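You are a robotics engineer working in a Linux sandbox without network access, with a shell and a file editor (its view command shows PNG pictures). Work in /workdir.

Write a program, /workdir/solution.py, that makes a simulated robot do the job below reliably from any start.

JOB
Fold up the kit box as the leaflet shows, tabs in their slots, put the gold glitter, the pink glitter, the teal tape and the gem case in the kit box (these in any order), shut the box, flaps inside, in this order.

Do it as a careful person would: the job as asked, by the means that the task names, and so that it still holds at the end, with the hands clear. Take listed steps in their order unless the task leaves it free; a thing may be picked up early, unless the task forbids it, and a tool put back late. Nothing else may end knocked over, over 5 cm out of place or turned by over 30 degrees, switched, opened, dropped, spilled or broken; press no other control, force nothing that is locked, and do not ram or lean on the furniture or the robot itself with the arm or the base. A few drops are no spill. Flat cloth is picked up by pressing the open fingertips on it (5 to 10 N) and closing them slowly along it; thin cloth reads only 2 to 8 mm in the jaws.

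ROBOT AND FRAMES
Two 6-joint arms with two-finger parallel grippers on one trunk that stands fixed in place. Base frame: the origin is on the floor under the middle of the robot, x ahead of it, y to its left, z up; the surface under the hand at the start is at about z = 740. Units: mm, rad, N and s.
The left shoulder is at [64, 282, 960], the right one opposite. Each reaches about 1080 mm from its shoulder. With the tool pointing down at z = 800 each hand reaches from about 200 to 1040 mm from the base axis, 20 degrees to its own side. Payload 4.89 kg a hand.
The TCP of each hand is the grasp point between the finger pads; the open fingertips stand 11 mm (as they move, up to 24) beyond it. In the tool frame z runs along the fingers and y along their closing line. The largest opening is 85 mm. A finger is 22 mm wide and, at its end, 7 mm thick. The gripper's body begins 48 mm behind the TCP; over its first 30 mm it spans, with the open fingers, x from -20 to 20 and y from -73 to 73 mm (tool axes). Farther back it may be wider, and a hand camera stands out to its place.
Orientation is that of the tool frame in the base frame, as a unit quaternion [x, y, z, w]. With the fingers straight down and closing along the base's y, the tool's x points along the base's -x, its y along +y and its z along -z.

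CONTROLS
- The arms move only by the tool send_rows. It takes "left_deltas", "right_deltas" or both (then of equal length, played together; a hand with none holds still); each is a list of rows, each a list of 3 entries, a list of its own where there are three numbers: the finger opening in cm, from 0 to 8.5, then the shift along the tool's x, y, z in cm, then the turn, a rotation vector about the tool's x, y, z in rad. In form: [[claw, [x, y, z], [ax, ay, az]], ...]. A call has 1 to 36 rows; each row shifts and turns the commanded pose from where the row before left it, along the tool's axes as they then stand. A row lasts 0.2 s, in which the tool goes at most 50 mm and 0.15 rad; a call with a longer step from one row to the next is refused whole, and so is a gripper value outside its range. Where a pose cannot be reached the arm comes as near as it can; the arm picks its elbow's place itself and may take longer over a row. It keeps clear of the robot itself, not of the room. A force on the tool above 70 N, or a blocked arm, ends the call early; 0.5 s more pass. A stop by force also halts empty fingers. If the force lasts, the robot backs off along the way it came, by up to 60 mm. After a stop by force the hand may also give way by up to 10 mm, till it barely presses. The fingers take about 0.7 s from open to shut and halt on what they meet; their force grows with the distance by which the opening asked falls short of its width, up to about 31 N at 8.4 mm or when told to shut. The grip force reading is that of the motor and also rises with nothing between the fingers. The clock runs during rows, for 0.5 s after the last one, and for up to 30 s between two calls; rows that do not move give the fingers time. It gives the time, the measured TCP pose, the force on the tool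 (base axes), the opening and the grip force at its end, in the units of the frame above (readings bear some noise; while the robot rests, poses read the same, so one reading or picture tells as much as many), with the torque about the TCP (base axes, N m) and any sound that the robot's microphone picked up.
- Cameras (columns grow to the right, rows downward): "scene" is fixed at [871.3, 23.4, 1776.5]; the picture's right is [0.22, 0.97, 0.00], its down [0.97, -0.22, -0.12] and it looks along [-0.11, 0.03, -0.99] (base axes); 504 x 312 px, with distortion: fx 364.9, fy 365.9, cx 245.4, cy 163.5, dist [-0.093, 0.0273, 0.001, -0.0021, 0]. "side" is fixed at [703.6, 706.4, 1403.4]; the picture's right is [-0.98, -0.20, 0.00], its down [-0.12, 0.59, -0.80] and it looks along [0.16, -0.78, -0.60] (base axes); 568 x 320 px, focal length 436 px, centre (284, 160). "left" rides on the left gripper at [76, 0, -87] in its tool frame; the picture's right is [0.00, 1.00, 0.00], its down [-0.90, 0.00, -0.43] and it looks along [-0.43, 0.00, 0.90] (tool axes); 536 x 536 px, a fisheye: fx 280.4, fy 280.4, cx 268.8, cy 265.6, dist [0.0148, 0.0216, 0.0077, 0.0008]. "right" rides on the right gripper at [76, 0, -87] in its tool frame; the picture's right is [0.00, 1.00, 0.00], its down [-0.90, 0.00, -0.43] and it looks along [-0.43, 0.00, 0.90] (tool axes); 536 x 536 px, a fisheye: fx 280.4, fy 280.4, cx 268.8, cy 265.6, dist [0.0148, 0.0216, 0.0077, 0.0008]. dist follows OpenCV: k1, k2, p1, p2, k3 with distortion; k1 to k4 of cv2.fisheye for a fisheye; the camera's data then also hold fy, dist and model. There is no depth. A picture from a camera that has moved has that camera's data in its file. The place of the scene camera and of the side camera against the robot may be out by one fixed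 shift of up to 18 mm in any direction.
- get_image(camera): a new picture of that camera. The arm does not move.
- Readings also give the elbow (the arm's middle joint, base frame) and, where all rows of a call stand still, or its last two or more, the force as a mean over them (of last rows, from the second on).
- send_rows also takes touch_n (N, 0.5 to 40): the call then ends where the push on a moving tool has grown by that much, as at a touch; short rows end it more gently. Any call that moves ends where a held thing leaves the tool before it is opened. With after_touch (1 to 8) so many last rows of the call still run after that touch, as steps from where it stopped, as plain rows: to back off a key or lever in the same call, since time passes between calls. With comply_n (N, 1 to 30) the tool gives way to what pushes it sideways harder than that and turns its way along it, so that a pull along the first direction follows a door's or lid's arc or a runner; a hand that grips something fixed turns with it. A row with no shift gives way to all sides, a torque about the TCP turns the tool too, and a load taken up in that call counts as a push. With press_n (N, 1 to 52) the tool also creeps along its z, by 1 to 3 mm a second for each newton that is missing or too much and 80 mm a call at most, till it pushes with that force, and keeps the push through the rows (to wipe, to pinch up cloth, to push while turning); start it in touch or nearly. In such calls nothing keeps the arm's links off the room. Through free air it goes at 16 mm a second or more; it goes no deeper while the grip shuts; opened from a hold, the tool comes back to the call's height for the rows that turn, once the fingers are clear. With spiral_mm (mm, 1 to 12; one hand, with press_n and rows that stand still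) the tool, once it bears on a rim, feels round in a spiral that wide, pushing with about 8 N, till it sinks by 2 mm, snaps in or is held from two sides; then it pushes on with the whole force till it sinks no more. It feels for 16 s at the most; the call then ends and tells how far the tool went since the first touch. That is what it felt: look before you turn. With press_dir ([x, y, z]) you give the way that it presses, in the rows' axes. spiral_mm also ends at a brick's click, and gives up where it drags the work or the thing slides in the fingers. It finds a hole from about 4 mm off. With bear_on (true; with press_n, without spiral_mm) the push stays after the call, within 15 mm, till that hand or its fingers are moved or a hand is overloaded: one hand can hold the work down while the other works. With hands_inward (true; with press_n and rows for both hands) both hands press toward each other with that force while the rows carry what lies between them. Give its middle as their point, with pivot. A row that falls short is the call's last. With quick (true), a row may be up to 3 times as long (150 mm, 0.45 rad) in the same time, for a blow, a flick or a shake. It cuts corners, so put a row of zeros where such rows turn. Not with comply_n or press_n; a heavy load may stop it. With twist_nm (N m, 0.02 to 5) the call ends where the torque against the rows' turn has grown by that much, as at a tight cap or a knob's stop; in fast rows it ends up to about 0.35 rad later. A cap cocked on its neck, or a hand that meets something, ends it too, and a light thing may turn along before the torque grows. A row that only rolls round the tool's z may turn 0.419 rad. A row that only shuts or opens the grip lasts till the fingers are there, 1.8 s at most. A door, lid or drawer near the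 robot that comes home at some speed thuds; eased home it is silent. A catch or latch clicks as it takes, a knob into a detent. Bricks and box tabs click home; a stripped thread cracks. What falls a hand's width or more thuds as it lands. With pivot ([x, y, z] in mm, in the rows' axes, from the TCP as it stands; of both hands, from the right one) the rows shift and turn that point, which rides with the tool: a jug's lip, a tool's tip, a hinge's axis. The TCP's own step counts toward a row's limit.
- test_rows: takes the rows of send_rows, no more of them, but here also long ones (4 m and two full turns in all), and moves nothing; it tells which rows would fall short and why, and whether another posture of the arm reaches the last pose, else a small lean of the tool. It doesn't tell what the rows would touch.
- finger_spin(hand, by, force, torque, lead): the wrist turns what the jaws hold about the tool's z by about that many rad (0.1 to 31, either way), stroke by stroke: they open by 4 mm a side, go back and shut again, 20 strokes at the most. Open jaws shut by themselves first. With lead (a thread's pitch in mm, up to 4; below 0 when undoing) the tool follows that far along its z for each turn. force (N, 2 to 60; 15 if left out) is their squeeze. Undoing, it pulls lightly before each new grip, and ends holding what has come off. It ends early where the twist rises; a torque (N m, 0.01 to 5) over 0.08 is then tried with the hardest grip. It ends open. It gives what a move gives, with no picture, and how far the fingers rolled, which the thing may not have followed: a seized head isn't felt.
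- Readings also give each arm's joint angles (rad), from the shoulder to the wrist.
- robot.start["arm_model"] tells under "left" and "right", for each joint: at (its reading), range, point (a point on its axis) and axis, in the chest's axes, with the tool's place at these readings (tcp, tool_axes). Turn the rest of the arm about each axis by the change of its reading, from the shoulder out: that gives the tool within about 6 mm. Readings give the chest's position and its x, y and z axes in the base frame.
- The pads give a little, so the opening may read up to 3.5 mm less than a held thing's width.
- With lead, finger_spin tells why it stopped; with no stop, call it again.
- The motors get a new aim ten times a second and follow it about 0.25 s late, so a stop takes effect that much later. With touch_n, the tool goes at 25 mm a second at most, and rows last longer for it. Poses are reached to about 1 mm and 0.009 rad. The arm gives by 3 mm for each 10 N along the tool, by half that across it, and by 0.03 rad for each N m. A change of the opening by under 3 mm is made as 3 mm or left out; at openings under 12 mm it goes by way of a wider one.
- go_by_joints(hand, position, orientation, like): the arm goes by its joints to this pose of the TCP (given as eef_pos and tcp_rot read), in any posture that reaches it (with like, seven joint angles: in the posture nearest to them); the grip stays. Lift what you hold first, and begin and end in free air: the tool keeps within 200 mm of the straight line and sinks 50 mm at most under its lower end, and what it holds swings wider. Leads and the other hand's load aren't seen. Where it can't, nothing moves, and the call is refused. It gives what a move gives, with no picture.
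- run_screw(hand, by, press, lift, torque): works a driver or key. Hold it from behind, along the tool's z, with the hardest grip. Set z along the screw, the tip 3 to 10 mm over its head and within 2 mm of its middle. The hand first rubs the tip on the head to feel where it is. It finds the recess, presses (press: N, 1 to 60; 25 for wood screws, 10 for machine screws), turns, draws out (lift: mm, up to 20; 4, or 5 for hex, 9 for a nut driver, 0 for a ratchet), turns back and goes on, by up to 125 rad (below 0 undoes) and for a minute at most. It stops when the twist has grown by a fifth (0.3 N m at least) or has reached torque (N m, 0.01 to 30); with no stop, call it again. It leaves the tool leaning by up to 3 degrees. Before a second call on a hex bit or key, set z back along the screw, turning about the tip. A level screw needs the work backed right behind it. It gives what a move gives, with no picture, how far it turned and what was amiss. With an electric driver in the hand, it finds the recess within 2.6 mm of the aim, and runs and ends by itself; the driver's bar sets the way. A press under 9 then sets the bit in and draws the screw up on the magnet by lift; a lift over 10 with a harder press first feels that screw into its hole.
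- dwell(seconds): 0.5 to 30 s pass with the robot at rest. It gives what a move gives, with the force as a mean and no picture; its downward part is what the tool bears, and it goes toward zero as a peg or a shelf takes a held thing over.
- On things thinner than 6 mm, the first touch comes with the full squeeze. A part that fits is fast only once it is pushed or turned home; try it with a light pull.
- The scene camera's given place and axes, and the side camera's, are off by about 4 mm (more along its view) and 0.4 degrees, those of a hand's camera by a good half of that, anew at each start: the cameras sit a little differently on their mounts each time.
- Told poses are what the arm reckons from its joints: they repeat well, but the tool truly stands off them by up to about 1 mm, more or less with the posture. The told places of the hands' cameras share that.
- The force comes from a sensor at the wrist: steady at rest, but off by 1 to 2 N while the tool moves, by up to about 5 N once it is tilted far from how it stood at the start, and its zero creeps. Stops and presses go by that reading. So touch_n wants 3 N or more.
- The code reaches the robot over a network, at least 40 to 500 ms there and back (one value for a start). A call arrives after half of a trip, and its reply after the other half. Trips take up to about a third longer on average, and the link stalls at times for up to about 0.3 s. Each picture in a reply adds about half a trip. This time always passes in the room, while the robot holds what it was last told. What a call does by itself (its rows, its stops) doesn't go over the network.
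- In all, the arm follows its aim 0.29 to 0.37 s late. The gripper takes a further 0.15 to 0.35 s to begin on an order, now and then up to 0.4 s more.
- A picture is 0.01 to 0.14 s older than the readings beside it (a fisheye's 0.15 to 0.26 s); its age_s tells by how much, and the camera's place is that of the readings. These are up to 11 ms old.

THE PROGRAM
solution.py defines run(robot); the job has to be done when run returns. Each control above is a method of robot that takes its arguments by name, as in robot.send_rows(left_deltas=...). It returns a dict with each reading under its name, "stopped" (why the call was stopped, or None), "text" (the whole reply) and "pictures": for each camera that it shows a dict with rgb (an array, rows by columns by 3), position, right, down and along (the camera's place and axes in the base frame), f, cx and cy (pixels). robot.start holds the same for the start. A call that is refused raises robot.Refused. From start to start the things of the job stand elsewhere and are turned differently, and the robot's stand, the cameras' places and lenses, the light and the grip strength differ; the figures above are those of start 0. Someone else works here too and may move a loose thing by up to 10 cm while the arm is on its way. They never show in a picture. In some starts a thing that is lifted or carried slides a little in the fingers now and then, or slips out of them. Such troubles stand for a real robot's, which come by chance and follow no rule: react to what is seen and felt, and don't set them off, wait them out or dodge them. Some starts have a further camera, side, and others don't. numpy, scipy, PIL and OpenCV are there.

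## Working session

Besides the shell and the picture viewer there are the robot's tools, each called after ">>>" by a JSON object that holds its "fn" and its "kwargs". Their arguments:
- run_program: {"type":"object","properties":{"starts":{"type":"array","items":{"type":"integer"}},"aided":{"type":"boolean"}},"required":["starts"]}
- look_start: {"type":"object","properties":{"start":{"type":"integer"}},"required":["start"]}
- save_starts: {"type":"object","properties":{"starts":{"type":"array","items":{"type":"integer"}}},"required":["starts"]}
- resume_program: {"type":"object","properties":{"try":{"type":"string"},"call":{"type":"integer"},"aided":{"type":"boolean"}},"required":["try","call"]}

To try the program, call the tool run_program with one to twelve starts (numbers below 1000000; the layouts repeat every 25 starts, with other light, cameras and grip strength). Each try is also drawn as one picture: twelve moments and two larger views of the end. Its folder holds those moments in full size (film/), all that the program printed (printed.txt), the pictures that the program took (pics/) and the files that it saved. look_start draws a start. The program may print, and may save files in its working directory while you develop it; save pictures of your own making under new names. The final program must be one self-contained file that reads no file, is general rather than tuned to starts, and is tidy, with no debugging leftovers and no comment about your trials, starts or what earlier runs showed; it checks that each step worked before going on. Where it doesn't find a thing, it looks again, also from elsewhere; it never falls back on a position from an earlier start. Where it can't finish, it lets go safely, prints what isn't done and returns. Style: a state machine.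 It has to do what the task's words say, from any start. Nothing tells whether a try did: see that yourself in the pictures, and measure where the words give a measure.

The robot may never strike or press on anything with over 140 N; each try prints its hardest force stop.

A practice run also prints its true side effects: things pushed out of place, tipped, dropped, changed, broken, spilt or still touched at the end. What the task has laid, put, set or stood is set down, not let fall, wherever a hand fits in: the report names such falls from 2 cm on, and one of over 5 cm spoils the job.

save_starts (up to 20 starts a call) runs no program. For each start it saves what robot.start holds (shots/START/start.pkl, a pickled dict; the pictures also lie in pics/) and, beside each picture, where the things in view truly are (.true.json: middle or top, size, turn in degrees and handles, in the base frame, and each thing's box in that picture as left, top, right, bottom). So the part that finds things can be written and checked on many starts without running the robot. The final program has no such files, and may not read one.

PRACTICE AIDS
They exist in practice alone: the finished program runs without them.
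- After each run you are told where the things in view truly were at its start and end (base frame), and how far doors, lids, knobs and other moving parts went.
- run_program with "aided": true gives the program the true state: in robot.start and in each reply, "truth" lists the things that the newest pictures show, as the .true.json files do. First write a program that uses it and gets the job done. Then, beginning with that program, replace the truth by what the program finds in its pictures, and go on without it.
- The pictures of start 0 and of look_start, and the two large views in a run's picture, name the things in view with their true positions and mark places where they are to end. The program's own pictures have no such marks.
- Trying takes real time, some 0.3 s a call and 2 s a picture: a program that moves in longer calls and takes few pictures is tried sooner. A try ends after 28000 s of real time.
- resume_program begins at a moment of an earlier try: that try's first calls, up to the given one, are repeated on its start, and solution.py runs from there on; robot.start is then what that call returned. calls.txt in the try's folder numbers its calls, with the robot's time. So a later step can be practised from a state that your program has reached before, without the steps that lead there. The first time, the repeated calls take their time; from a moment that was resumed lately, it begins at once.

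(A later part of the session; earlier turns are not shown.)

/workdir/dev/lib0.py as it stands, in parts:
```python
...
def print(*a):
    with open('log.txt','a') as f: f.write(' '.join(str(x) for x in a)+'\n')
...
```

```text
truly, parts that move: kit box left lid wing turns from 90 (shut) to 0 (open) degrees: 0 at the start, 0 to 158.3 on the way, 90.5 at the end; kit box lid flap turns from 90 (shut) to 0 (open) degrees: 0 at the start, 0 to 113.3 on the way, 87 at the end; kit box inner wall turns from 90 (shut) to 0 (open) degrees: -0 at the start, -0 to 123.7 on the way, 86.8 at the end; kit box lid turns from 90 (shut) to 0 (open) degrees: -0 at the start, -0.3 to 92.6 on the way, 92.6 at the end; kit box left back ear turns from 90 (shut) to 0 (open) degrees: 0 at the start, -24.2 to 152.1 on the way, 89.4 at the end; kit box wall top turns from 90 (shut) to 0 (open) degrees: -0 at the start, -0 to 95.1 on the way, 92.4 at the end; kit box left front ear turns from 90 (shut) to 0 (open) degrees: -0 at the start, -24.3 to 147.2 on the way, 89.6 at the end; kit box front wall turns from 90 (shut) to 0 (open) degrees: -0 at the start, -0.2 to 90.7 on the way, 89.4 at the end
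The box is folded, packed and shut.

start 5129: the program ran to its end; ended at 893 s after 373 calls; force stops 0; side effects: none; picture: runs/064_start5129/film.png
truly, at the start (base frame, mm): kit box middle [799.0, -6.0, 741.0], turned 9.0 degrees; gold glitter middle [1020.0, 170.0, 758.0], turned -90.0 degrees; kit box inside top [799.0, -4.0, 743.0], turned 9.0 degrees; pink glitter middle [1020.0, 20.0, 758.0], turned -90.0 degrees; teal tape middle [1020.0, 95.0, 757.0], turned -90.0 degrees; gem case middle [1020.0, -60.0, 757.0], turned -90.0 degrees; kit box left front ear middle [703.0, -114.0, 741.0], turned to -0.0 degrees (shut 90.0, open 0.0); kit box inner wall middle [821.0, -152.0, 741.0], turned to -0.0 degrees (shut 90.0, open 0.0); kit box wall top middle [817.0, -124.0, 741.0], turned to -0.0 degrees (shut 90.0, open 0.0); kit box front wall middle [813.0, -96.0, 741.0], turned to -0.0 degrees (shut 90.0, open 0.0); kit box left lid wing middle [672.0, 158.0, 741.0], turned to 0.0 degrees (shut 90.0, open 0.0); kit box left side middle [689.0, -22.0, 741.0], turned to -0.0 degrees (shut 90.0, open 0.0); kit box left back ear middle [675.0, 68.0, 741.0], turned to 0.0 degrees (shut 90.0, open 0.0); kit box lid flap middle [760.0, 252.0, 741.0], turned to 0.0 degrees (shut 90.0, open 0.0); kit box lid middle [772.0, 171.0, 741.0], turned to -0.0 degrees (shut 90.0, open 0.0); kit box right front ear middle [923.0, -80.0, 741.0], turned to -0.0 degrees (shut 90.0, open 0.0)
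truly, at the end (base frame, mm): kit box middle [747.0, -109.0, 741.0], turned 0.0 degrees; gold glitter middle [749.0, -127.0, 753.0], turned -178.0 degrees; kit box inside top [747.0, -107.0, 743.0], turned 0.0 degrees; pink glitter middle [747.0, -73.0, 753.0], turned -178.0 degrees; teal tape middle [799.0, -100.0, 752.0], turned 92.0 degrees; gem case middle [703.0, -100.0, 752.0], turned -92.0 degrees; kit box wall top middle [747.0, -172.0, 791.0], turned to 92.4 degrees (shut 90.0, open 0.0); kit box lid middle [747.0, -102.0, 792.0], turned to 92.0 degrees (shut 90.0, open 0.0); kit box lid flap middle [747.0, -164.0, 772.0], turned to 87.6 degrees (shut 90.0, open 0.0); kit box front wall middle [747.0, -176.0, 767.0], turned to 89.4 degrees (shut 90.0, open 0.0); kit box inner wall middle [747.0, -169.0, 767.0], turned to 86.8 degrees (shut 90.0, open 0.0); kit box left front ear middle [690.0, -172.0, 767.0], turned to 89.6 degrees (shut 90.0, open 0.0); kit box back wall middle [747.0, -41.0, 767.0], turned to 87.4 degrees (shut 90.0, open 0.0); kit box right front ear middle [804.0, -172.0, 767.0], turned to 89.6 degrees (shut 90.0, open 0.0); kit box left back ear middle [689.0, -45.0, 767.0], turned to 89.4 degrees (shut 90.0, open 0.0); kit box left lid wing middle [665.0, -105.0, 774.0], turned to 90.0 degrees (shut 90.0, open 0.0)
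truly, parts that move: kit box left front ear turns from 90 (shut) to 0 (open) degrees: -0 at the start, -24.2 to 147.4 on the way, 89.6 at the end; kit box inner wall turns from 90 (shut) to 0 (open) degrees: -0 at the start, -0 to 123.5 on the way, 86.8 at the end; kit box wall top turns from 90 (shut) to 0 (open) degrees: -0 at the start, -0 to 95.2 on the way, 92.4 at the end; kit box front wall turns from 90 (shut) to 0 (open) degrees: -0 at the start, -0.1 to 90.9 on the way, 89.4 at the end; kit box left lid wing turns from 90 (shut) to 0 (open) degrees: 0 at the start, 0 to 157.5 on the way, 90 at the end; kit box left side turns from 90 (shut) to 0 (open) degrees: -0 at the start, -0 to 144.8 on the way, 89.8 at the end; kit box left back ear turns from 90 (shut) to 0 (open) degrees: 0 at the start, -24.2 to 152.1 on the way, 89.4 at the end; kit box lid flap turns from 90 (shut) to 0 (open) degrees: 0 at the start, 0 to 114 on the way, 87.6 at the end
The box is folded, packed and shut.

start 6130: the program ran to its end; ended at 822 s after 369 calls; force stops 0; side effects: none; picture: runs/064_start6130/film.png
truly, at the start (base frame, mm): kit box middle [728.0, 87.0, 741.0], turned -9.0 degrees; gold glitter middle [979.0, 210.0, 758.0], turned -89.0 degrees; kit box inside top [729.0, 89.0, 743.0], turned -9.0 degrees; pink glitter middle [982.0, 60.0, 758.0], turned -89.0 degrees; teal tape middle [981.0, 135.0, 757.0], turned -89.0 degrees; gem case middle [984.0, -20.0, 757.0], turned -89.0 degrees; kit box left lid wing middle [659.0, 282.0, 741.0], turned to 0.0 degrees (shut 90.0, open 0.0); kit box left front ear middle [603.0, 14.0, 741.0], turned to -0.0 degrees (shut 90.0, open 0.0); kit box inner wall middle [704.0, -59.0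, 741.0], turned to -0.0 degrees (shut 90.0, open 0.0); kit box left back ear middle [633.0, 195.0, 741.0], turned to 0.0 degrees (shut 90.0, open 0.0); kit box wall top middle [709.0, -31.0, 741.0], turned to -0.0 degrees (shut 90.0, open 0.0); kit box front wall middle [713.0, -3.0, 741.0], turned to -0.0 degrees (shut 90.0, open 0.0); kit box lid flap middle [771.0, 344.0, 741.0], turned to 0.0 degrees (shut 90.0, open 0.0); kit box lid middle [757.0, 263.0, 741.0], turned to -0.0 degrees (shut 90.0, open 0.0); kit box left side middle [618.0, 105.0, 741.0], turned to -0.0 degrees (shut 90.0, open 0.0); kit box back wall middle [743.0, 178.0, 741.0], turned to -0.0 degrees (shut 90.0, open 0.0)
truly, at the end (base frame, mm): kit box middle [747.0, -107.0, 741.0], turned 0.0 degrees; gold glitter middle [749.0, -128.0, 753.0], turned 179.0 degrees; kit box inside top [747.0, -105.0, 743.0], turned 0.0 degrees; pink glitter middle [749.0, -76.0, 753.0], turned 179.0 degrees; teal tape middle [794.0, -100.0, 752.0], turned 88.0 degrees; gem case middle [701.0, -100.0, 752.0], turned -90.0 degrees; kit box wall top middle [747.0, -170.0, 791.0], turned to 92.5 degrees (shut 90.0, open 0.0); kit box lid middle [747.0, -100.0, 791.0], turned to 93.0 degrees (shut 90.0, open 0.0); kit box lid flap middle [747.0, -162.0, 770.0], turned to 86.7 degrees (shut 90.0, open 0.0); kit box front wall middle [747.0, -174.0, 767.0], turned to 89.4 degrees (shut 90.0, open 0.0); kit box inner wall middle [747.0, -166.0, 767.0], turned to 86.6 degrees (shut 90.0, open 0.0); kit box left front ear middle [689.0, -170.0, 767.0], turned to 89.6 degrees (shut 90.0, open 0.0); kit box back wall middle [747.0, -39.0, 767.0], turned to 87.5 degrees (shut 90.0, open 0.0); kit box right front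 ear middle [804.0, -170.0, 767.0], turned to 89.6 degrees (shut 90.0, open 0.0); kit box left back ear middle [688.0, -43.0, 767.0], turned to 89.4 degrees (shut 90.0, open 0.0); kit box right back ear middle [805.0, -43.0, 767.0], turned to 89.4 degrees (shut 90.0, open 0.0)
truly, parts that move: kit box left lid wing turns from 90 (shut) to 0 (open) degrees: 0 at the start, 0 to 158 on the way, 90.2 at the end; kit box left front ear turns from 90 (shut) to 0 (open) degrees: -0 at the start, -26.1 to 148.1 on the way, 89.6 at the end; kit box inner wall turns from 90 (shut) to 0 (open) degrees: -0 at the start, -0 to 123.6 on the way, 86.6 at the end; kit box left back ear turns from 90 (shut) to 0 (open) degrees: 0 at the start, -26.1 to 150.5 on the way, 89.4 at the end; kit box wall top turns from 90 (shut) to 0 (open) degrees: -0 at the start, -0 to 95.1 on the way, 92.5 at the end; kit box front wall turns from 90 (shut) to 0 (open) degrees: -0 at the start, -0.2 to 90.8 on the way, 89.4 at the end; kit box lid flap turns from 90 (shut) to 0 (open) degrees: 0 at the start, 0 to 113.5 on the way, 86.7 at the end; kit box lid turns from 90 (shut) to 0 (open) degrees: -0 at the start, -0.3 to 93 on the way, 93 at the end
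The box is folded, packed and shut.

start 7131: the program ran to its end; ended at 870 s after 375 calls; force stops 0; side effects: none; picture: runs/064_start7131/film.png
truly, at the start (base frame, mm): kit box middle [744.0, -83.0, 741.0], turned -7.0 degrees; gold glitter middle [962.0, 115.0, 758.0], turned -91.0 degrees; kit box inside top [745.0, -81.0, 743.0], turned -7.0 degrees; pink glitter middle [960.0, -35.0, 758.0], turned -91.0 degrees; teal tape middle [961.0, 40.0, 757.0], turned -91.0 degrees; gem case middle [959.0, -115.0, 757.0], turned -91.0 degrees; kit box left lid wing middle [667.0, 110.0, 741.0], turned to 0.0 degrees (shut 90.0, open 0.0); kit box lid flap middle [777.0, 175.0, 741.0], turned to 0.0 degrees (shut 90.0, open 0.0); kit box lid middle [766.0, 94.0, 741.0], turned to -0.0 degrees (shut 90.0, open 0.0); kit box left back ear middle [645.0, 22.0, 741.0], turned to 0.0 degrees (shut 90.0, open 0.0); kit box left front ear middle [622.0, -161.0, 741.0], turned to -0.0 degrees (shut 90.0, open 0.0); kit box inner wall middle [726.0, -230.0, 741.0], turned to -0.0 degrees (shut 90.0, open 0.0); kit box wall top middle [729.0, -202.0, 741.0], turned to -0.0 degrees (shut 90.0, open 0.0); kit box front wall middle [733.0, -174.0, 741.0], turned to -0.0 degrees (shut 90.0, open 0.0); kit box back wall middle [756.0, 8.0, 741.0], turned to -0.0 degrees (shut 90.0, open 0.0); kit box right lid wing middle [867.0, 85.0, 741.0], turned to 0.0 degrees (shut 90.0, open 0.0)
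truly, at the end (base frame, mm): kit box middle [744.0, -108.0, 741.0], turned 0.0 degrees; gold glitter middle [747.0, -132.0, 753.0], turned -180.0 degrees; kit box inside top [744.0, -106.0, 743.0], turned 0.0 degrees; pink glitter middle [746.0, -74.0, 753.0], turned -180.0 degrees; teal tape middle [792.0, -102.0, 752.0], turned 90.0 degrees; gem case middle [694.0, -102.0, 752.0], turned -90.0 degrees; kit box wall top middle [744.0, -171.0, 791.0], turned to 92.4 degrees (shut 90.0, open 0.0); kit box lid middle [744.0, -100.0, 791.0], turned to 92.7 degrees (shut 90.0, open 0.0); kit box lid flap middle [744.0, -163.0, 770.0], turned to 86.9 degrees (shut 90.0, open 0.0); kit box front wall middle [744.0, -174.0, 767.0], turned to 89.4 degrees (shut 90.0, open 0.0); kit box inner wall middle [744.0, -167.0, 767.0], turned to 86.7 degrees (shut 90.0, open 0.0); kit box left front ear middle [686.0, -171.0, 767.0], turned to 89.6 degrees (shut 90.0, open 0.0); kit box back wall middle [744.0, -40.0, 767.0], turned to 87.5 degrees (shut 90.0, open 0.0); kit box right front ear middle [801.0, -171.0, 767.0], turned to 89.6 degrees (shut 90.0, open 0.0); kit box left back ear middle [686.0, -44.0, 767.0], turned to 89.4 degrees (shut 90.0, open 0.0); kit box right back ear middle [803.0, -44.0, 767.0], turned to 89.4 degrees (shut 90.0, open 0.0)
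truly, parts that move: kit box left lid wing turns from 90 (shut) to 0 (open) degrees: 0 at the start, 0 to 158.2 on the way, 90.3 at the end; kit box lid flap turns from 90 (shut) to 0 (open) degrees: 0 at the start, 0 to 114.3 on the way, 86.9 at the end; kit box lid turns from 90 (shut) to 0 (open) degrees: -0 at the start, -0.3 to 92.7 on the way, 92.7 at the end; kit box left back ear turns from 90 (shut) to 0 (open) degrees: 0 at the start, -25.3 to 151 on the way, 89.4 at the end; kit box left front ear turns from 90 (shut) to 0 (open) degrees: -0 at the start, -25.3 to 149.8 on the way, 89.6 at the end; kit box inner wall turns from 90 (shut) to 0 (open) degrees: -0 at the start, -0 to 123.9 on the way, 86.7 at the end; kit box wall top turns from 90 (shut) to 0 (open) degrees: -0 at the start, -0 to 95.1 on the way, 92.4 at the end; kit box front wall turns from 90 (shut) to 0 (open) degrees: -0 at the start, -0.2 to 91.5 on the way, 89.4 at the end
The box is folded, packed and shut.

start 8132: the program ran to its end; ended at 876 s after 369 calls; force stops 0; side effects: none; picture: runs/064_start8132/film.png
truly, at the start (base frame, mm): kit box middle [809.0, -320.0, 741.0], turned 71.0 degrees; gold glitter middle [797.0, -8.0, 758.0], turned -40.0 degrees; kit box inside top [807.0, -319.0, 743.0], turned 71.0 degrees; pink glitter middle [912.0, -104.0, 758.0], turned -40.0 degrees; teal tape middle [855.0, -56.0, 757.0], turned -40.0 degrees; gem case middle [973.0, -156.0, 757.0], turned -40.0 degrees; kit box left lid wing middle [605.0, -356.0, 741.0], turned to 0.0 degrees (shut 90.0, open 0.0); leaflet middle [936.0, 120.0, 873.0], turned -44.0 degrees; kit box lid flap middle [563.0, -235.0, 741.0], turned to 0.0 degrees (shut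 90.0, open 0.0); kit box right lid wing middle [670.0, -166.0, 741.0], turned to 0.0 degrees (shut 90.0, open 0.0); kit box left back ear middle [686.0, -395.0, 741.0], turned to 0.0 degrees (shut 90.0, open 0.0); kit box lid middle [640.0, -262.0, 741.0], turned to -0.0 degrees (shut 90.0, open 0.0); kit box right back ear middle [759.0, -185.0, 741.0], turned to 0.0 degrees (shut 90.0, open 0.0); goods board middle [885.0, -82.0, 744.0], turned -40.0 degrees; kit box back wall middle [722.0, -290.0, 741.0], turned to -0.0 degrees (shut 90.0, open 0.0); kit box left side middle [772.0, -425.0, 741.0], turned to 0.0 degrees (shut 90.0, open 0.0)
truly, at the end (base frame, mm): kit box middle [591.0, -109.0, 741.0], turned 0.0 degrees; gold glitter middle [594.0, -130.0, 753.0], turned 178.0 degrees; kit box inside top [591.0, -107.0, 743.0], turned 0.0 degrees; pink glitter middle [594.0, -80.0, 753.0], turned 177.0 degrees; teal tape middle [642.0, -105.0, 752.0], turned -92.0 degrees; gem case middle [545.0, -105.0, 752.0], turned -91.0 degrees; kit box wall top middle [591.0, -173.0, 791.0], turned to 92.5 degrees (shut 90.0, open 0.0); kit box lid middle [591.0, -102.0, 791.0], turned to 93.3 degrees (shut 90.0, open 0.0); kit box lid flap middle [591.0, -164.0, 769.0], turned to 86.3 degrees (shut 90.0, open 0.0); kit box front wall middle [591.0, -176.0, 767.0], turned to 89.4 degrees (shut 90.0, open 0.0); kit box inner wall middle [591.0, -169.0, 767.0], turned to 86.6 degrees (shut 90.0, open 0.0); kit box left front ear middle [534.0, -173.0, 767.0], turned to 89.6 degrees (shut 90.0, open 0.0); kit box back wall middle [591.0, -41.0, 767.0], turned to 87.5 degrees (shut 90.0, open 0.0); kit box right front ear middle [649.0, -173.0, 767.0], turned to 89.6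 degrees (shut 90.0, open 0.0); kit box left back ear middle [533.0, -46.0, 767.0], turned to 89.4 degrees (shut 90.0, open 0.0); kit box right back ear middle [650.0, -46.0, 767.0], turned to 89.4 degrees (shut 90.0, open 0.0)
truly, parts that move: kit box left lid wing turns from 90 (shut) to 0 (open) degrees: 0 at the start, 0 to 158.3 on the way, 89.9 at the end; kit box lid flap turns from 90 (shut) to 0 (open) degrees: 0 at the start, 0 to 112.8 on the way, 86.3 at the end; kit box right lid wing turns from 90 (shut) to 0 (open) degrees: 0 at the start, 0 to 158.1 on the way, 94.1 at the end; kit box left back ear turns from 90 (shut) to 0 (open) degrees: 0 at the start, -24.4 to 151.5 on the way, 89.4 at the end; kit box lid turns from 90 (shut) to 0 (open) degrees: -0 at the start, -0.3 to 93.4 on the way, 93.3 at the end; kit box right back ear turns from 90 (shut) to 0 (open) degrees: 0 at the start, -24.6 to 150.1 on the way, 89.4 at the end; kit box back wall turns from 90 (shut) to 0 (open) degrees: -0 at the start, -1.7 to 90.5 on the way, 87.5 at the end; kit box left side turns from 90 (shut) to 0 (open) degrees: 0 at the start, 0 to 144.9 on the way, 89.7 at the end
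The box is folded, packed and shut.

start 9133: the program ran to its end; ended at 818 s after 373 calls; force stops 0; side effects: none; picture: runs/064_start9133/film.png
truly, at the start (base frame, mm): kit box middle [773.0, -130.0, 741.0], turned 162.0 degrees; gold glitter middle [960.0, 112.0, 758.0], turned -78.0 degrees; kit box inside top [773.0, -131.0, 743.0], turned 162.0 degrees; pink glitter middle [992.0, -34.0, 758.0], turned -78.0 degrees; teal tape middle [976.0, 39.0, 757.0], turned -78.0 degrees; gem case middle [1009.0, -113.0, 757.0], turned -78.0 degrees; kit box right lid wing middle [621.0, -270.0, 741.0], turned to 0.0 degrees (shut 90.0, open 0.0); kit box right back ear middle [639.0, -181.0, 741.0], turned to 0.0 degrees (shut 90.0, open 0.0); kit box lid middle [718.0, -299.0, 741.0], turned to -0.0 degrees (shut 90.0, open 0.0); kit box back wall middle [745.0, -217.0, 741.0], turned to -0.0 degrees (shut 90.0, open 0.0); kit box right side middle [667.0, -95.0, 741.0], turned to -0.0 degrees (shut 90.0, open 0.0); kit box lid flap middle [692.0, -377.0, 741.0], turned to 0.0 degrees (shut 90.0, open 0.0); kit box left lid wing middle [812.0, -333.0, 741.0], turned to 0.0 degrees (shut 90.0, open 0.0); kit box left back ear middle [851.0, -251.0, 741.0], turned to 0.0 degrees (shut 90.0, open 0.0); kit box right front ear middle [696.0, -7.0, 741.0], turned to -0.0 degrees (shut 90.0, open 0.0); kit box front wall middle [802.0, -42.0, 741.0], turned to -0.0 degrees (shut 90.0, open 0.0)
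truly, at the end (base frame, mm): kit box middle [747.0, 108.0, 741.0], turned -180.0 degrees; gold glitter middle [750.0, 130.0, 753.0], turned -2.0 degrees; kit box inside top [747.0, 107.0, 743.0], turned -180.0 degrees; pink glitter middle [749.0, 79.0, 753.0], turned -1.0 degrees; teal tape middle [800.0, 103.0, 752.0], turned -92.0 degrees; gem case middle [697.0, 102.0, 752.0], turned 91.0 degrees; kit box wall top middle [747.0, 172.0, 791.0], turned to 92.4 degrees (shut 90.0, open 0.0); kit box lid middle [747.0, 101.0, 792.0], turned to 92.4 degrees (shut 90.0, open 0.0); kit box lid flap middle [747.0, 164.0, 771.0], turned to 87.2 degrees (shut 90.0, open 0.0); kit box front wall middle [747.0, 175.0, 767.0], turned to 89.4 degrees (shut 90.0, open 0.0); kit box inner wall middle [747.0, 168.0, 767.0], turned to 86.7 degrees (shut 90.0, open 0.0); kit box right front ear middle [689.0, 172.0, 767.0], turned to 89.6 degrees (shut 90.0, open 0.0); kit box back wall middle [747.0, 41.0, 767.0], turned to 87.5 degrees (shut 90.0, open 0.0); kit box left front ear middle [804.0, 172.0, 767.0], turned to 89.6 degrees (shut 90.0, open 0.0); kit box right back ear middle [688.0, 45.0, 767.0], turned to 89.6 degrees (shut 90.0, open 0.0); kit box left back ear middle [806.0, 45.0, 767.0], turned to 89.4 degrees (shut 90.0, open 0.0)
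truly, parts that move: kit box right lid wing turns from 90 (shut) to 0 (open) degrees: 0 at the start, 0 to 158.6 on the way, 90.2 at the end; kit box right back ear turns from 90 (shut) to 0 (open) degrees: 0 at the start, -27.9 to 153.9 on the way, 89.6 at the end; kit box lid turns from 90 (shut) to 0 (open) degrees: -0 at the start, -0.3 to 92.4 on the way, 92.4 at the end; kit box back wall turns from 90 (shut) to 0 (open) degrees: -0 at the start, -1.3 to 90.5 on the way, 87.5 at the end; kit box right side turns from 90 (shut) to 0 (open) degrees: -0 at the start, -0 to 146.4 on the way, 89.8 at the end; kit box lid flap turns from 90 (shut) to 0 (open) degrees: 0 at the start, 0 to 112.9 on the way, 87.2 at the end; kit box left lid wing turns from 90 (shut) to 0 (open) degrees: 0 at the start, 0 to 159.2 on the way, 94.8 at the end; kit box left back ear turns from 90 (shut) to 0 (open) degrees: 0 at the start, -24.1 to 150.7 on the way, 89.4 at the end
The box is folded, packed and shut.

start 10134: the program ran to its end; ended at 963 s after 373 calls; force stops 0; side effects: none; picture: runs/064_start10134/film.png
truly, at the start (base frame, mm): kit box middle [733.0, -111.0, 741.0], turned -158.0 degrees; gold glitter middle [996.0, 92.0, 758.0], turned -93.0 degrees; kit box inside top [734.0, -112.0, 743.0], turned -158.0 degrees; pink glitter middle [988.0, -57.0, 758.0], turned -93.0 degrees; teal tape middle [992.0, 17.0, 757.0], turned -93.0 degrees; gem case middle [983.0, -137.0, 757.0], turned -93.0 degrees; kit box right lid wing middle [709.0, -317.0, 741.0], turned to 0.0 degrees (shut 90.0, open 0.0); kit box right back ear middle [665.0, -237.0, 741.0], turned to 0.0 degrees (shut 90.0, open 0.0); kit box lid middle [801.0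, -276.0, 741.0], turned to -0.0 degrees (shut 90.0, open 0.0); kit box lid flap middle [832.0, -351.0, 741.0], turned to 0.0 degrees (shut 90.0, open 0.0); kit box right side middle [630.0, -153.0, 741.0], turned to 0.0 degrees (shut 90.0, open 0.0); kit box back wall middle [768.0, -196.0, 741.0], turned to -0.0 degrees (shut 90.0, open 0.0); kit box inner wall middle [677.0, 26.0, 741.0], turned to -0.0 degrees (shut 90.0, open 0.0); kit box wall top middle [688.0, 0.0, 741.0], turned to -0.0 degrees (shut 90.0, open 0.0); kit box front wall middle [698.0, -26.0, 741.0], turned to -0.0 degrees (shut 90.0, open 0.0); kit box left lid wing middle [895.0, -240.0, 741.0], turned to 0.0 degrees (shut 90.0, open 0.0)
truly, at the end (base frame, mm): kit box middle [747.0, 109.0, 741.0], turned -180.0 degrees; gold glitter middle [749.0, 126.0, 753.0], turned 0.0 degrees; kit box inside top [747.0, 108.0, 743.0], turned -180.0 degrees; pink glitter middle [749.0, 77.0, 753.0], turned 1.0 degrees; teal tape middle [792.0, 104.0, 752.0], turned -88.0 degrees; gem case middle [700.0, 104.0, 752.0], turned 90.0 degrees; kit box wall top middle [747.0, 173.0, 791.0], turned to 92.5 degrees (shut 90.0, open 0.0); kit box lid middle [747.0, 102.0, 792.0], turned to 91.8 degrees (shut 90.0, open 0.0); kit box lid flap middle [747.0, 165.0, 773.0], turned to 87.7 degrees (shut 90.0, open 0.0); kit box front wall middle [747.0, 176.0, 767.0], turned to 89.4 degrees (shut 90.0, open 0.0); kit box inner wall middle [747.0, 169.0, 767.0], turned to 86.7 degrees (shut 90.0, open 0.0); kit box right front ear middle [689.0, 173.0, 767.0], turned to 89.6 degrees (shut 90.0, open 0.0); kit box back wall middle [747.0, 42.0, 767.0], turned to 87.4 degrees (shut 90.0, open 0.0); kit box left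 front ear middle [804.0, 173.0, 767.0], turned to 89.6 degrees (shut 90.0, open 0.0); kit box right back ear middle [688.0, 46.0, 767.0], turned to 89.4 degrees (shut 90.0, open 0.0); kit box left back ear middle [805.0, 46.0, 767.0], turned to 89.4 degrees (shut 90.0, open 0.0)
truly, parts that move: kit box right lid wing turns from 90 (shut) to 0 (open) degrees: 0 at the start, 0 to 159 on the way, 90.1 at the end; kit box right back ear turns from 90 (shut) to 0 (open) degrees: 0 at the start, -25.4 to 151.7 on the way, 89.4 at the end; kit box lid turns from 90 (shut) to 0 (open) degrees: -0 at the start, -0.4 to 91.8 on the way, 91.8 at the end; kit box lid flap turns from 90 (shut) to 0 (open) degrees: 0 at the start, 0 to 113.9 on the way, 87.7 at the end; kit box right side turns from 90 (shut) to 0 (open) degrees: 0 at the start, 0 to 145.3 on the way, 89.7 at the end; kit box back wall turns from 90 (shut) to 0 (open) degrees: -0 at the start, -1.2 to 90.5 on the way, 87.4 at the end; kit box inner wall turns from 90 (shut) to 0 (open) degrees: -0 at the start, -0 to 124.1 on the way, 86.7 at the end; kit box wall top turns from 90 (shut) to 0 (open) degrees: -0 at the start, -0 to 95.1 on the way, 92.5 at the end
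The box is folded, packed and shut.
```

```bash
cd /workdir; python3 dev/t_close.py 064_start135; python3 dev/t_close.py 064_start160; for s in 135 4128; do ls runs/064_start$s/pics | grep png | awk -F_ '$1>345' | tr '\n' ' '; echo; done
python3 - <<'E'
import glob
from PIL import Image
W=Image.new('RGB',(536*3,400*2))
ps=sorted(glob.glob('runs/064_start4128/pics/*_left.png'))
pr=sorted(glob.glob('runs/064_start4128/pics/*_right.png'))
top=[ps[-2],ps[-1],pr[-1]]
al=sorted(glob.glob('runs/064_start135/pics/*_left.png'))
bot=al[-9:-2]
print(top,bot)
for i,k in enumerate(top): W.paste(Image.open(k).crop((0,0,536,400)),(i*536,0))
for i,k in enumerate([bot[1],bot[2],bot[5]]): W.paste(Image.open(k).crop((0,0,536,400)),(i*536,400))
W.save('dev/t.png')
E
```

```text
064_start135 324 gold glitter [1023.5  -58.3] [1.8 0.4] cam z 92 dist 144
064_start135 342 pink glitter [1017.4   89.7] [ 1.5 -0.1] cam z 99 dist 138
064_start135 360 teal tape [1020.4   14.8] [ 4.9 -0.8] cam z 77 dist 153
064_start135 376 gem case [1011.8  169.7] [  4.7 -30.2] cam z 115 dist 120
064_start135 387 gem case [1013.8  139.1] [ 3.8 -0.5] cam z 110 dist 126
064_start160 327 gold glitter [1024.9  -58.9] [-1.8  0.4] cam z 91 dist 144
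064_start160 345 pink glitter [1014.1   91.5] [-3.4 -0.3] cam z 102 dist 135
064_start160 363 teal tape [1018.4   17.3] [-4.2  0.1] cam z 82 dist 150
064_start160 379 gem case [1008.3  170.6] [-1.9  1.4] cam z 121 dist 116
352_left.png 353_right.png 354_scene.png 355_left.png 356_right.png 358_scene.png 360_left.png 362_left.png 370_left.png 371_right.png 372_scene.png 373_left.png 374_right.png 376_left.png 378_left.png 381_left.png 382_right.png 383_scene.png 384_left.png 385_right.png 387_left.png 389_left.png 397_left.png 398_right.png 430_left.png 431_right.png 
346_right.png 347_scene.png 348_left.png 349_right.png 351_scene.png 353_left.png 355_left.png 363_left.png 364_right.png 365_scene.png 366_left.png 368_right.png 370_right.png 378_left.png 379_right.png 411_left.png 412_right.png 
['runs/064_start4128/pics/378_left.png', 'runs/064_start4128/pics/411_left.png', 'runs/064_start4128/pics/412_right.png'] ['runs/064_start135/pics/373_left.png', 'runs/064_start135/pics/376_left.png', 'runs/064_start135/pics/378_left.png', 'runs/064_start135/pics/381_left.png', 'runs/064_start135/pics/384_left.png', 'runs/064_start135/pics/387_left.png', 'runs/064_start135/pics/389_left.png']
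```

View /workdir/dev/t.png

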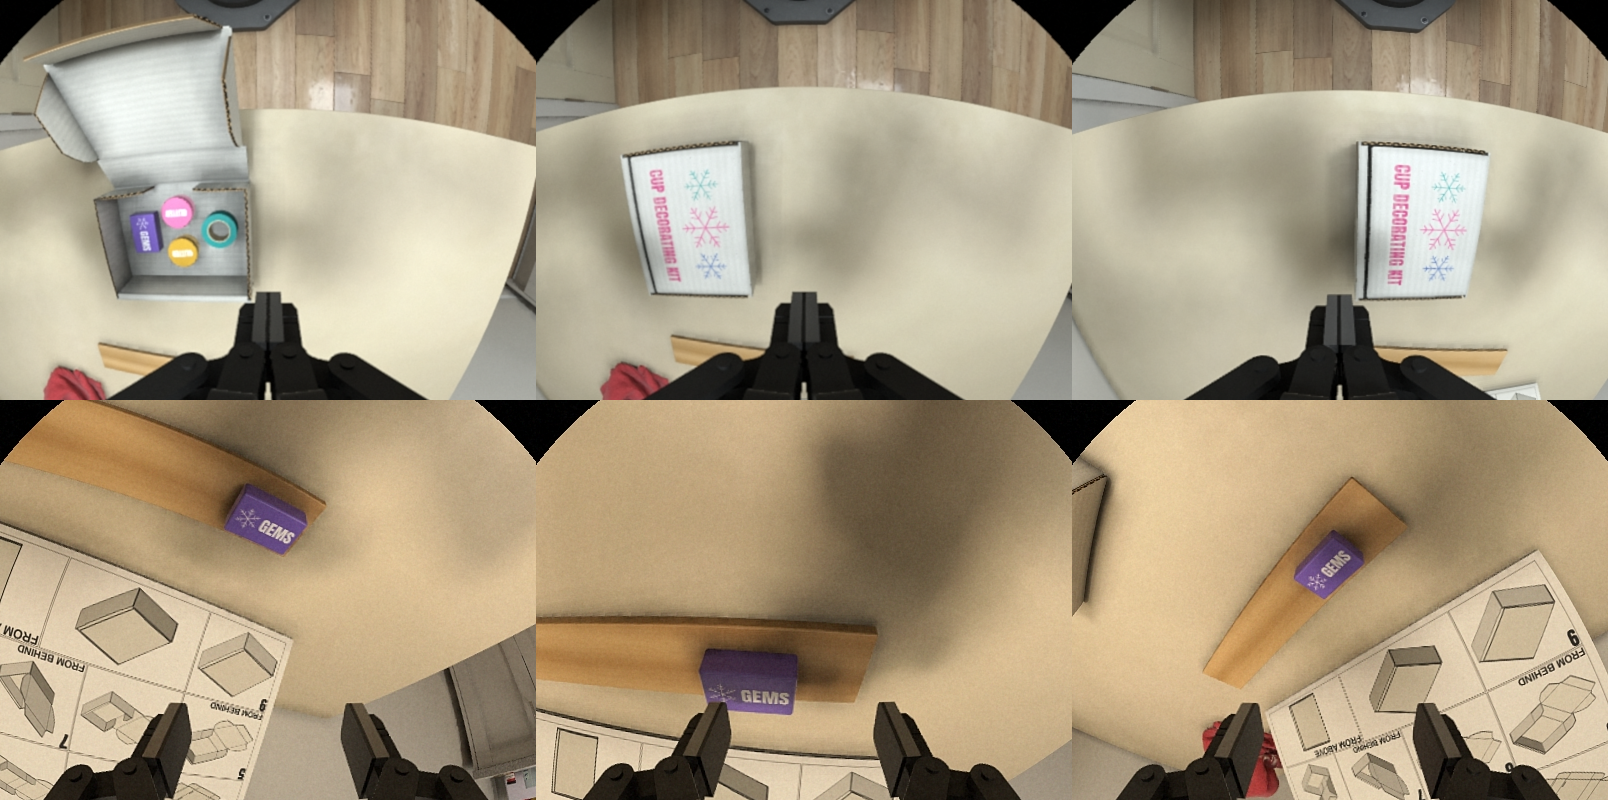

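```bash
cd /workdir; cmp solution.py runs/064_start10134/solution.py && cmp solution.py runs/063_start112/solution.py && echo "identical to the tried version"; python3 - <<'E'
import ast,re
s=open('solution.py').read(); t=ast.parse(s)
names=[n.name for n in ast.walk(t) if isinstance(n,(ast.FunctionDef,ast.ClassDef))]
names+=[x.id for n in t.body if isinstance(n,ast.Assign) for y in n.targets for x in ast.walk(y) if isinstance(x,ast.Name)]
names+=[a.asname or a.name for n in t.body if isinstance(n,(ast.Import,ast.ImportFrom)) for a in n.names]
print('unused:',[n for n in set(names) if len(re.findall(r'\b'+n+r'\b',s))<2])
print('leftovers:',re.findall(r'DEBUG|truth|\bopen\(|pickle|imwrite|\.save\(',s))
E
cat runs/063_*/printed.txt runs/064_*/printed.txt | sort | uniq -c
```

```text
identical to the tried version
unused: []
leftovers: []
     24 The box is folded, packed and shut.
      1 pack: stopped in row 10 (left hand): the held thing left the tool; the commanded pose is now the measured one
      1 pack: stopped in row 5 (left hand): the held thing left the tool; the commanded pose is now the measured one
      1 pack: the gem case is no longer where it was
```

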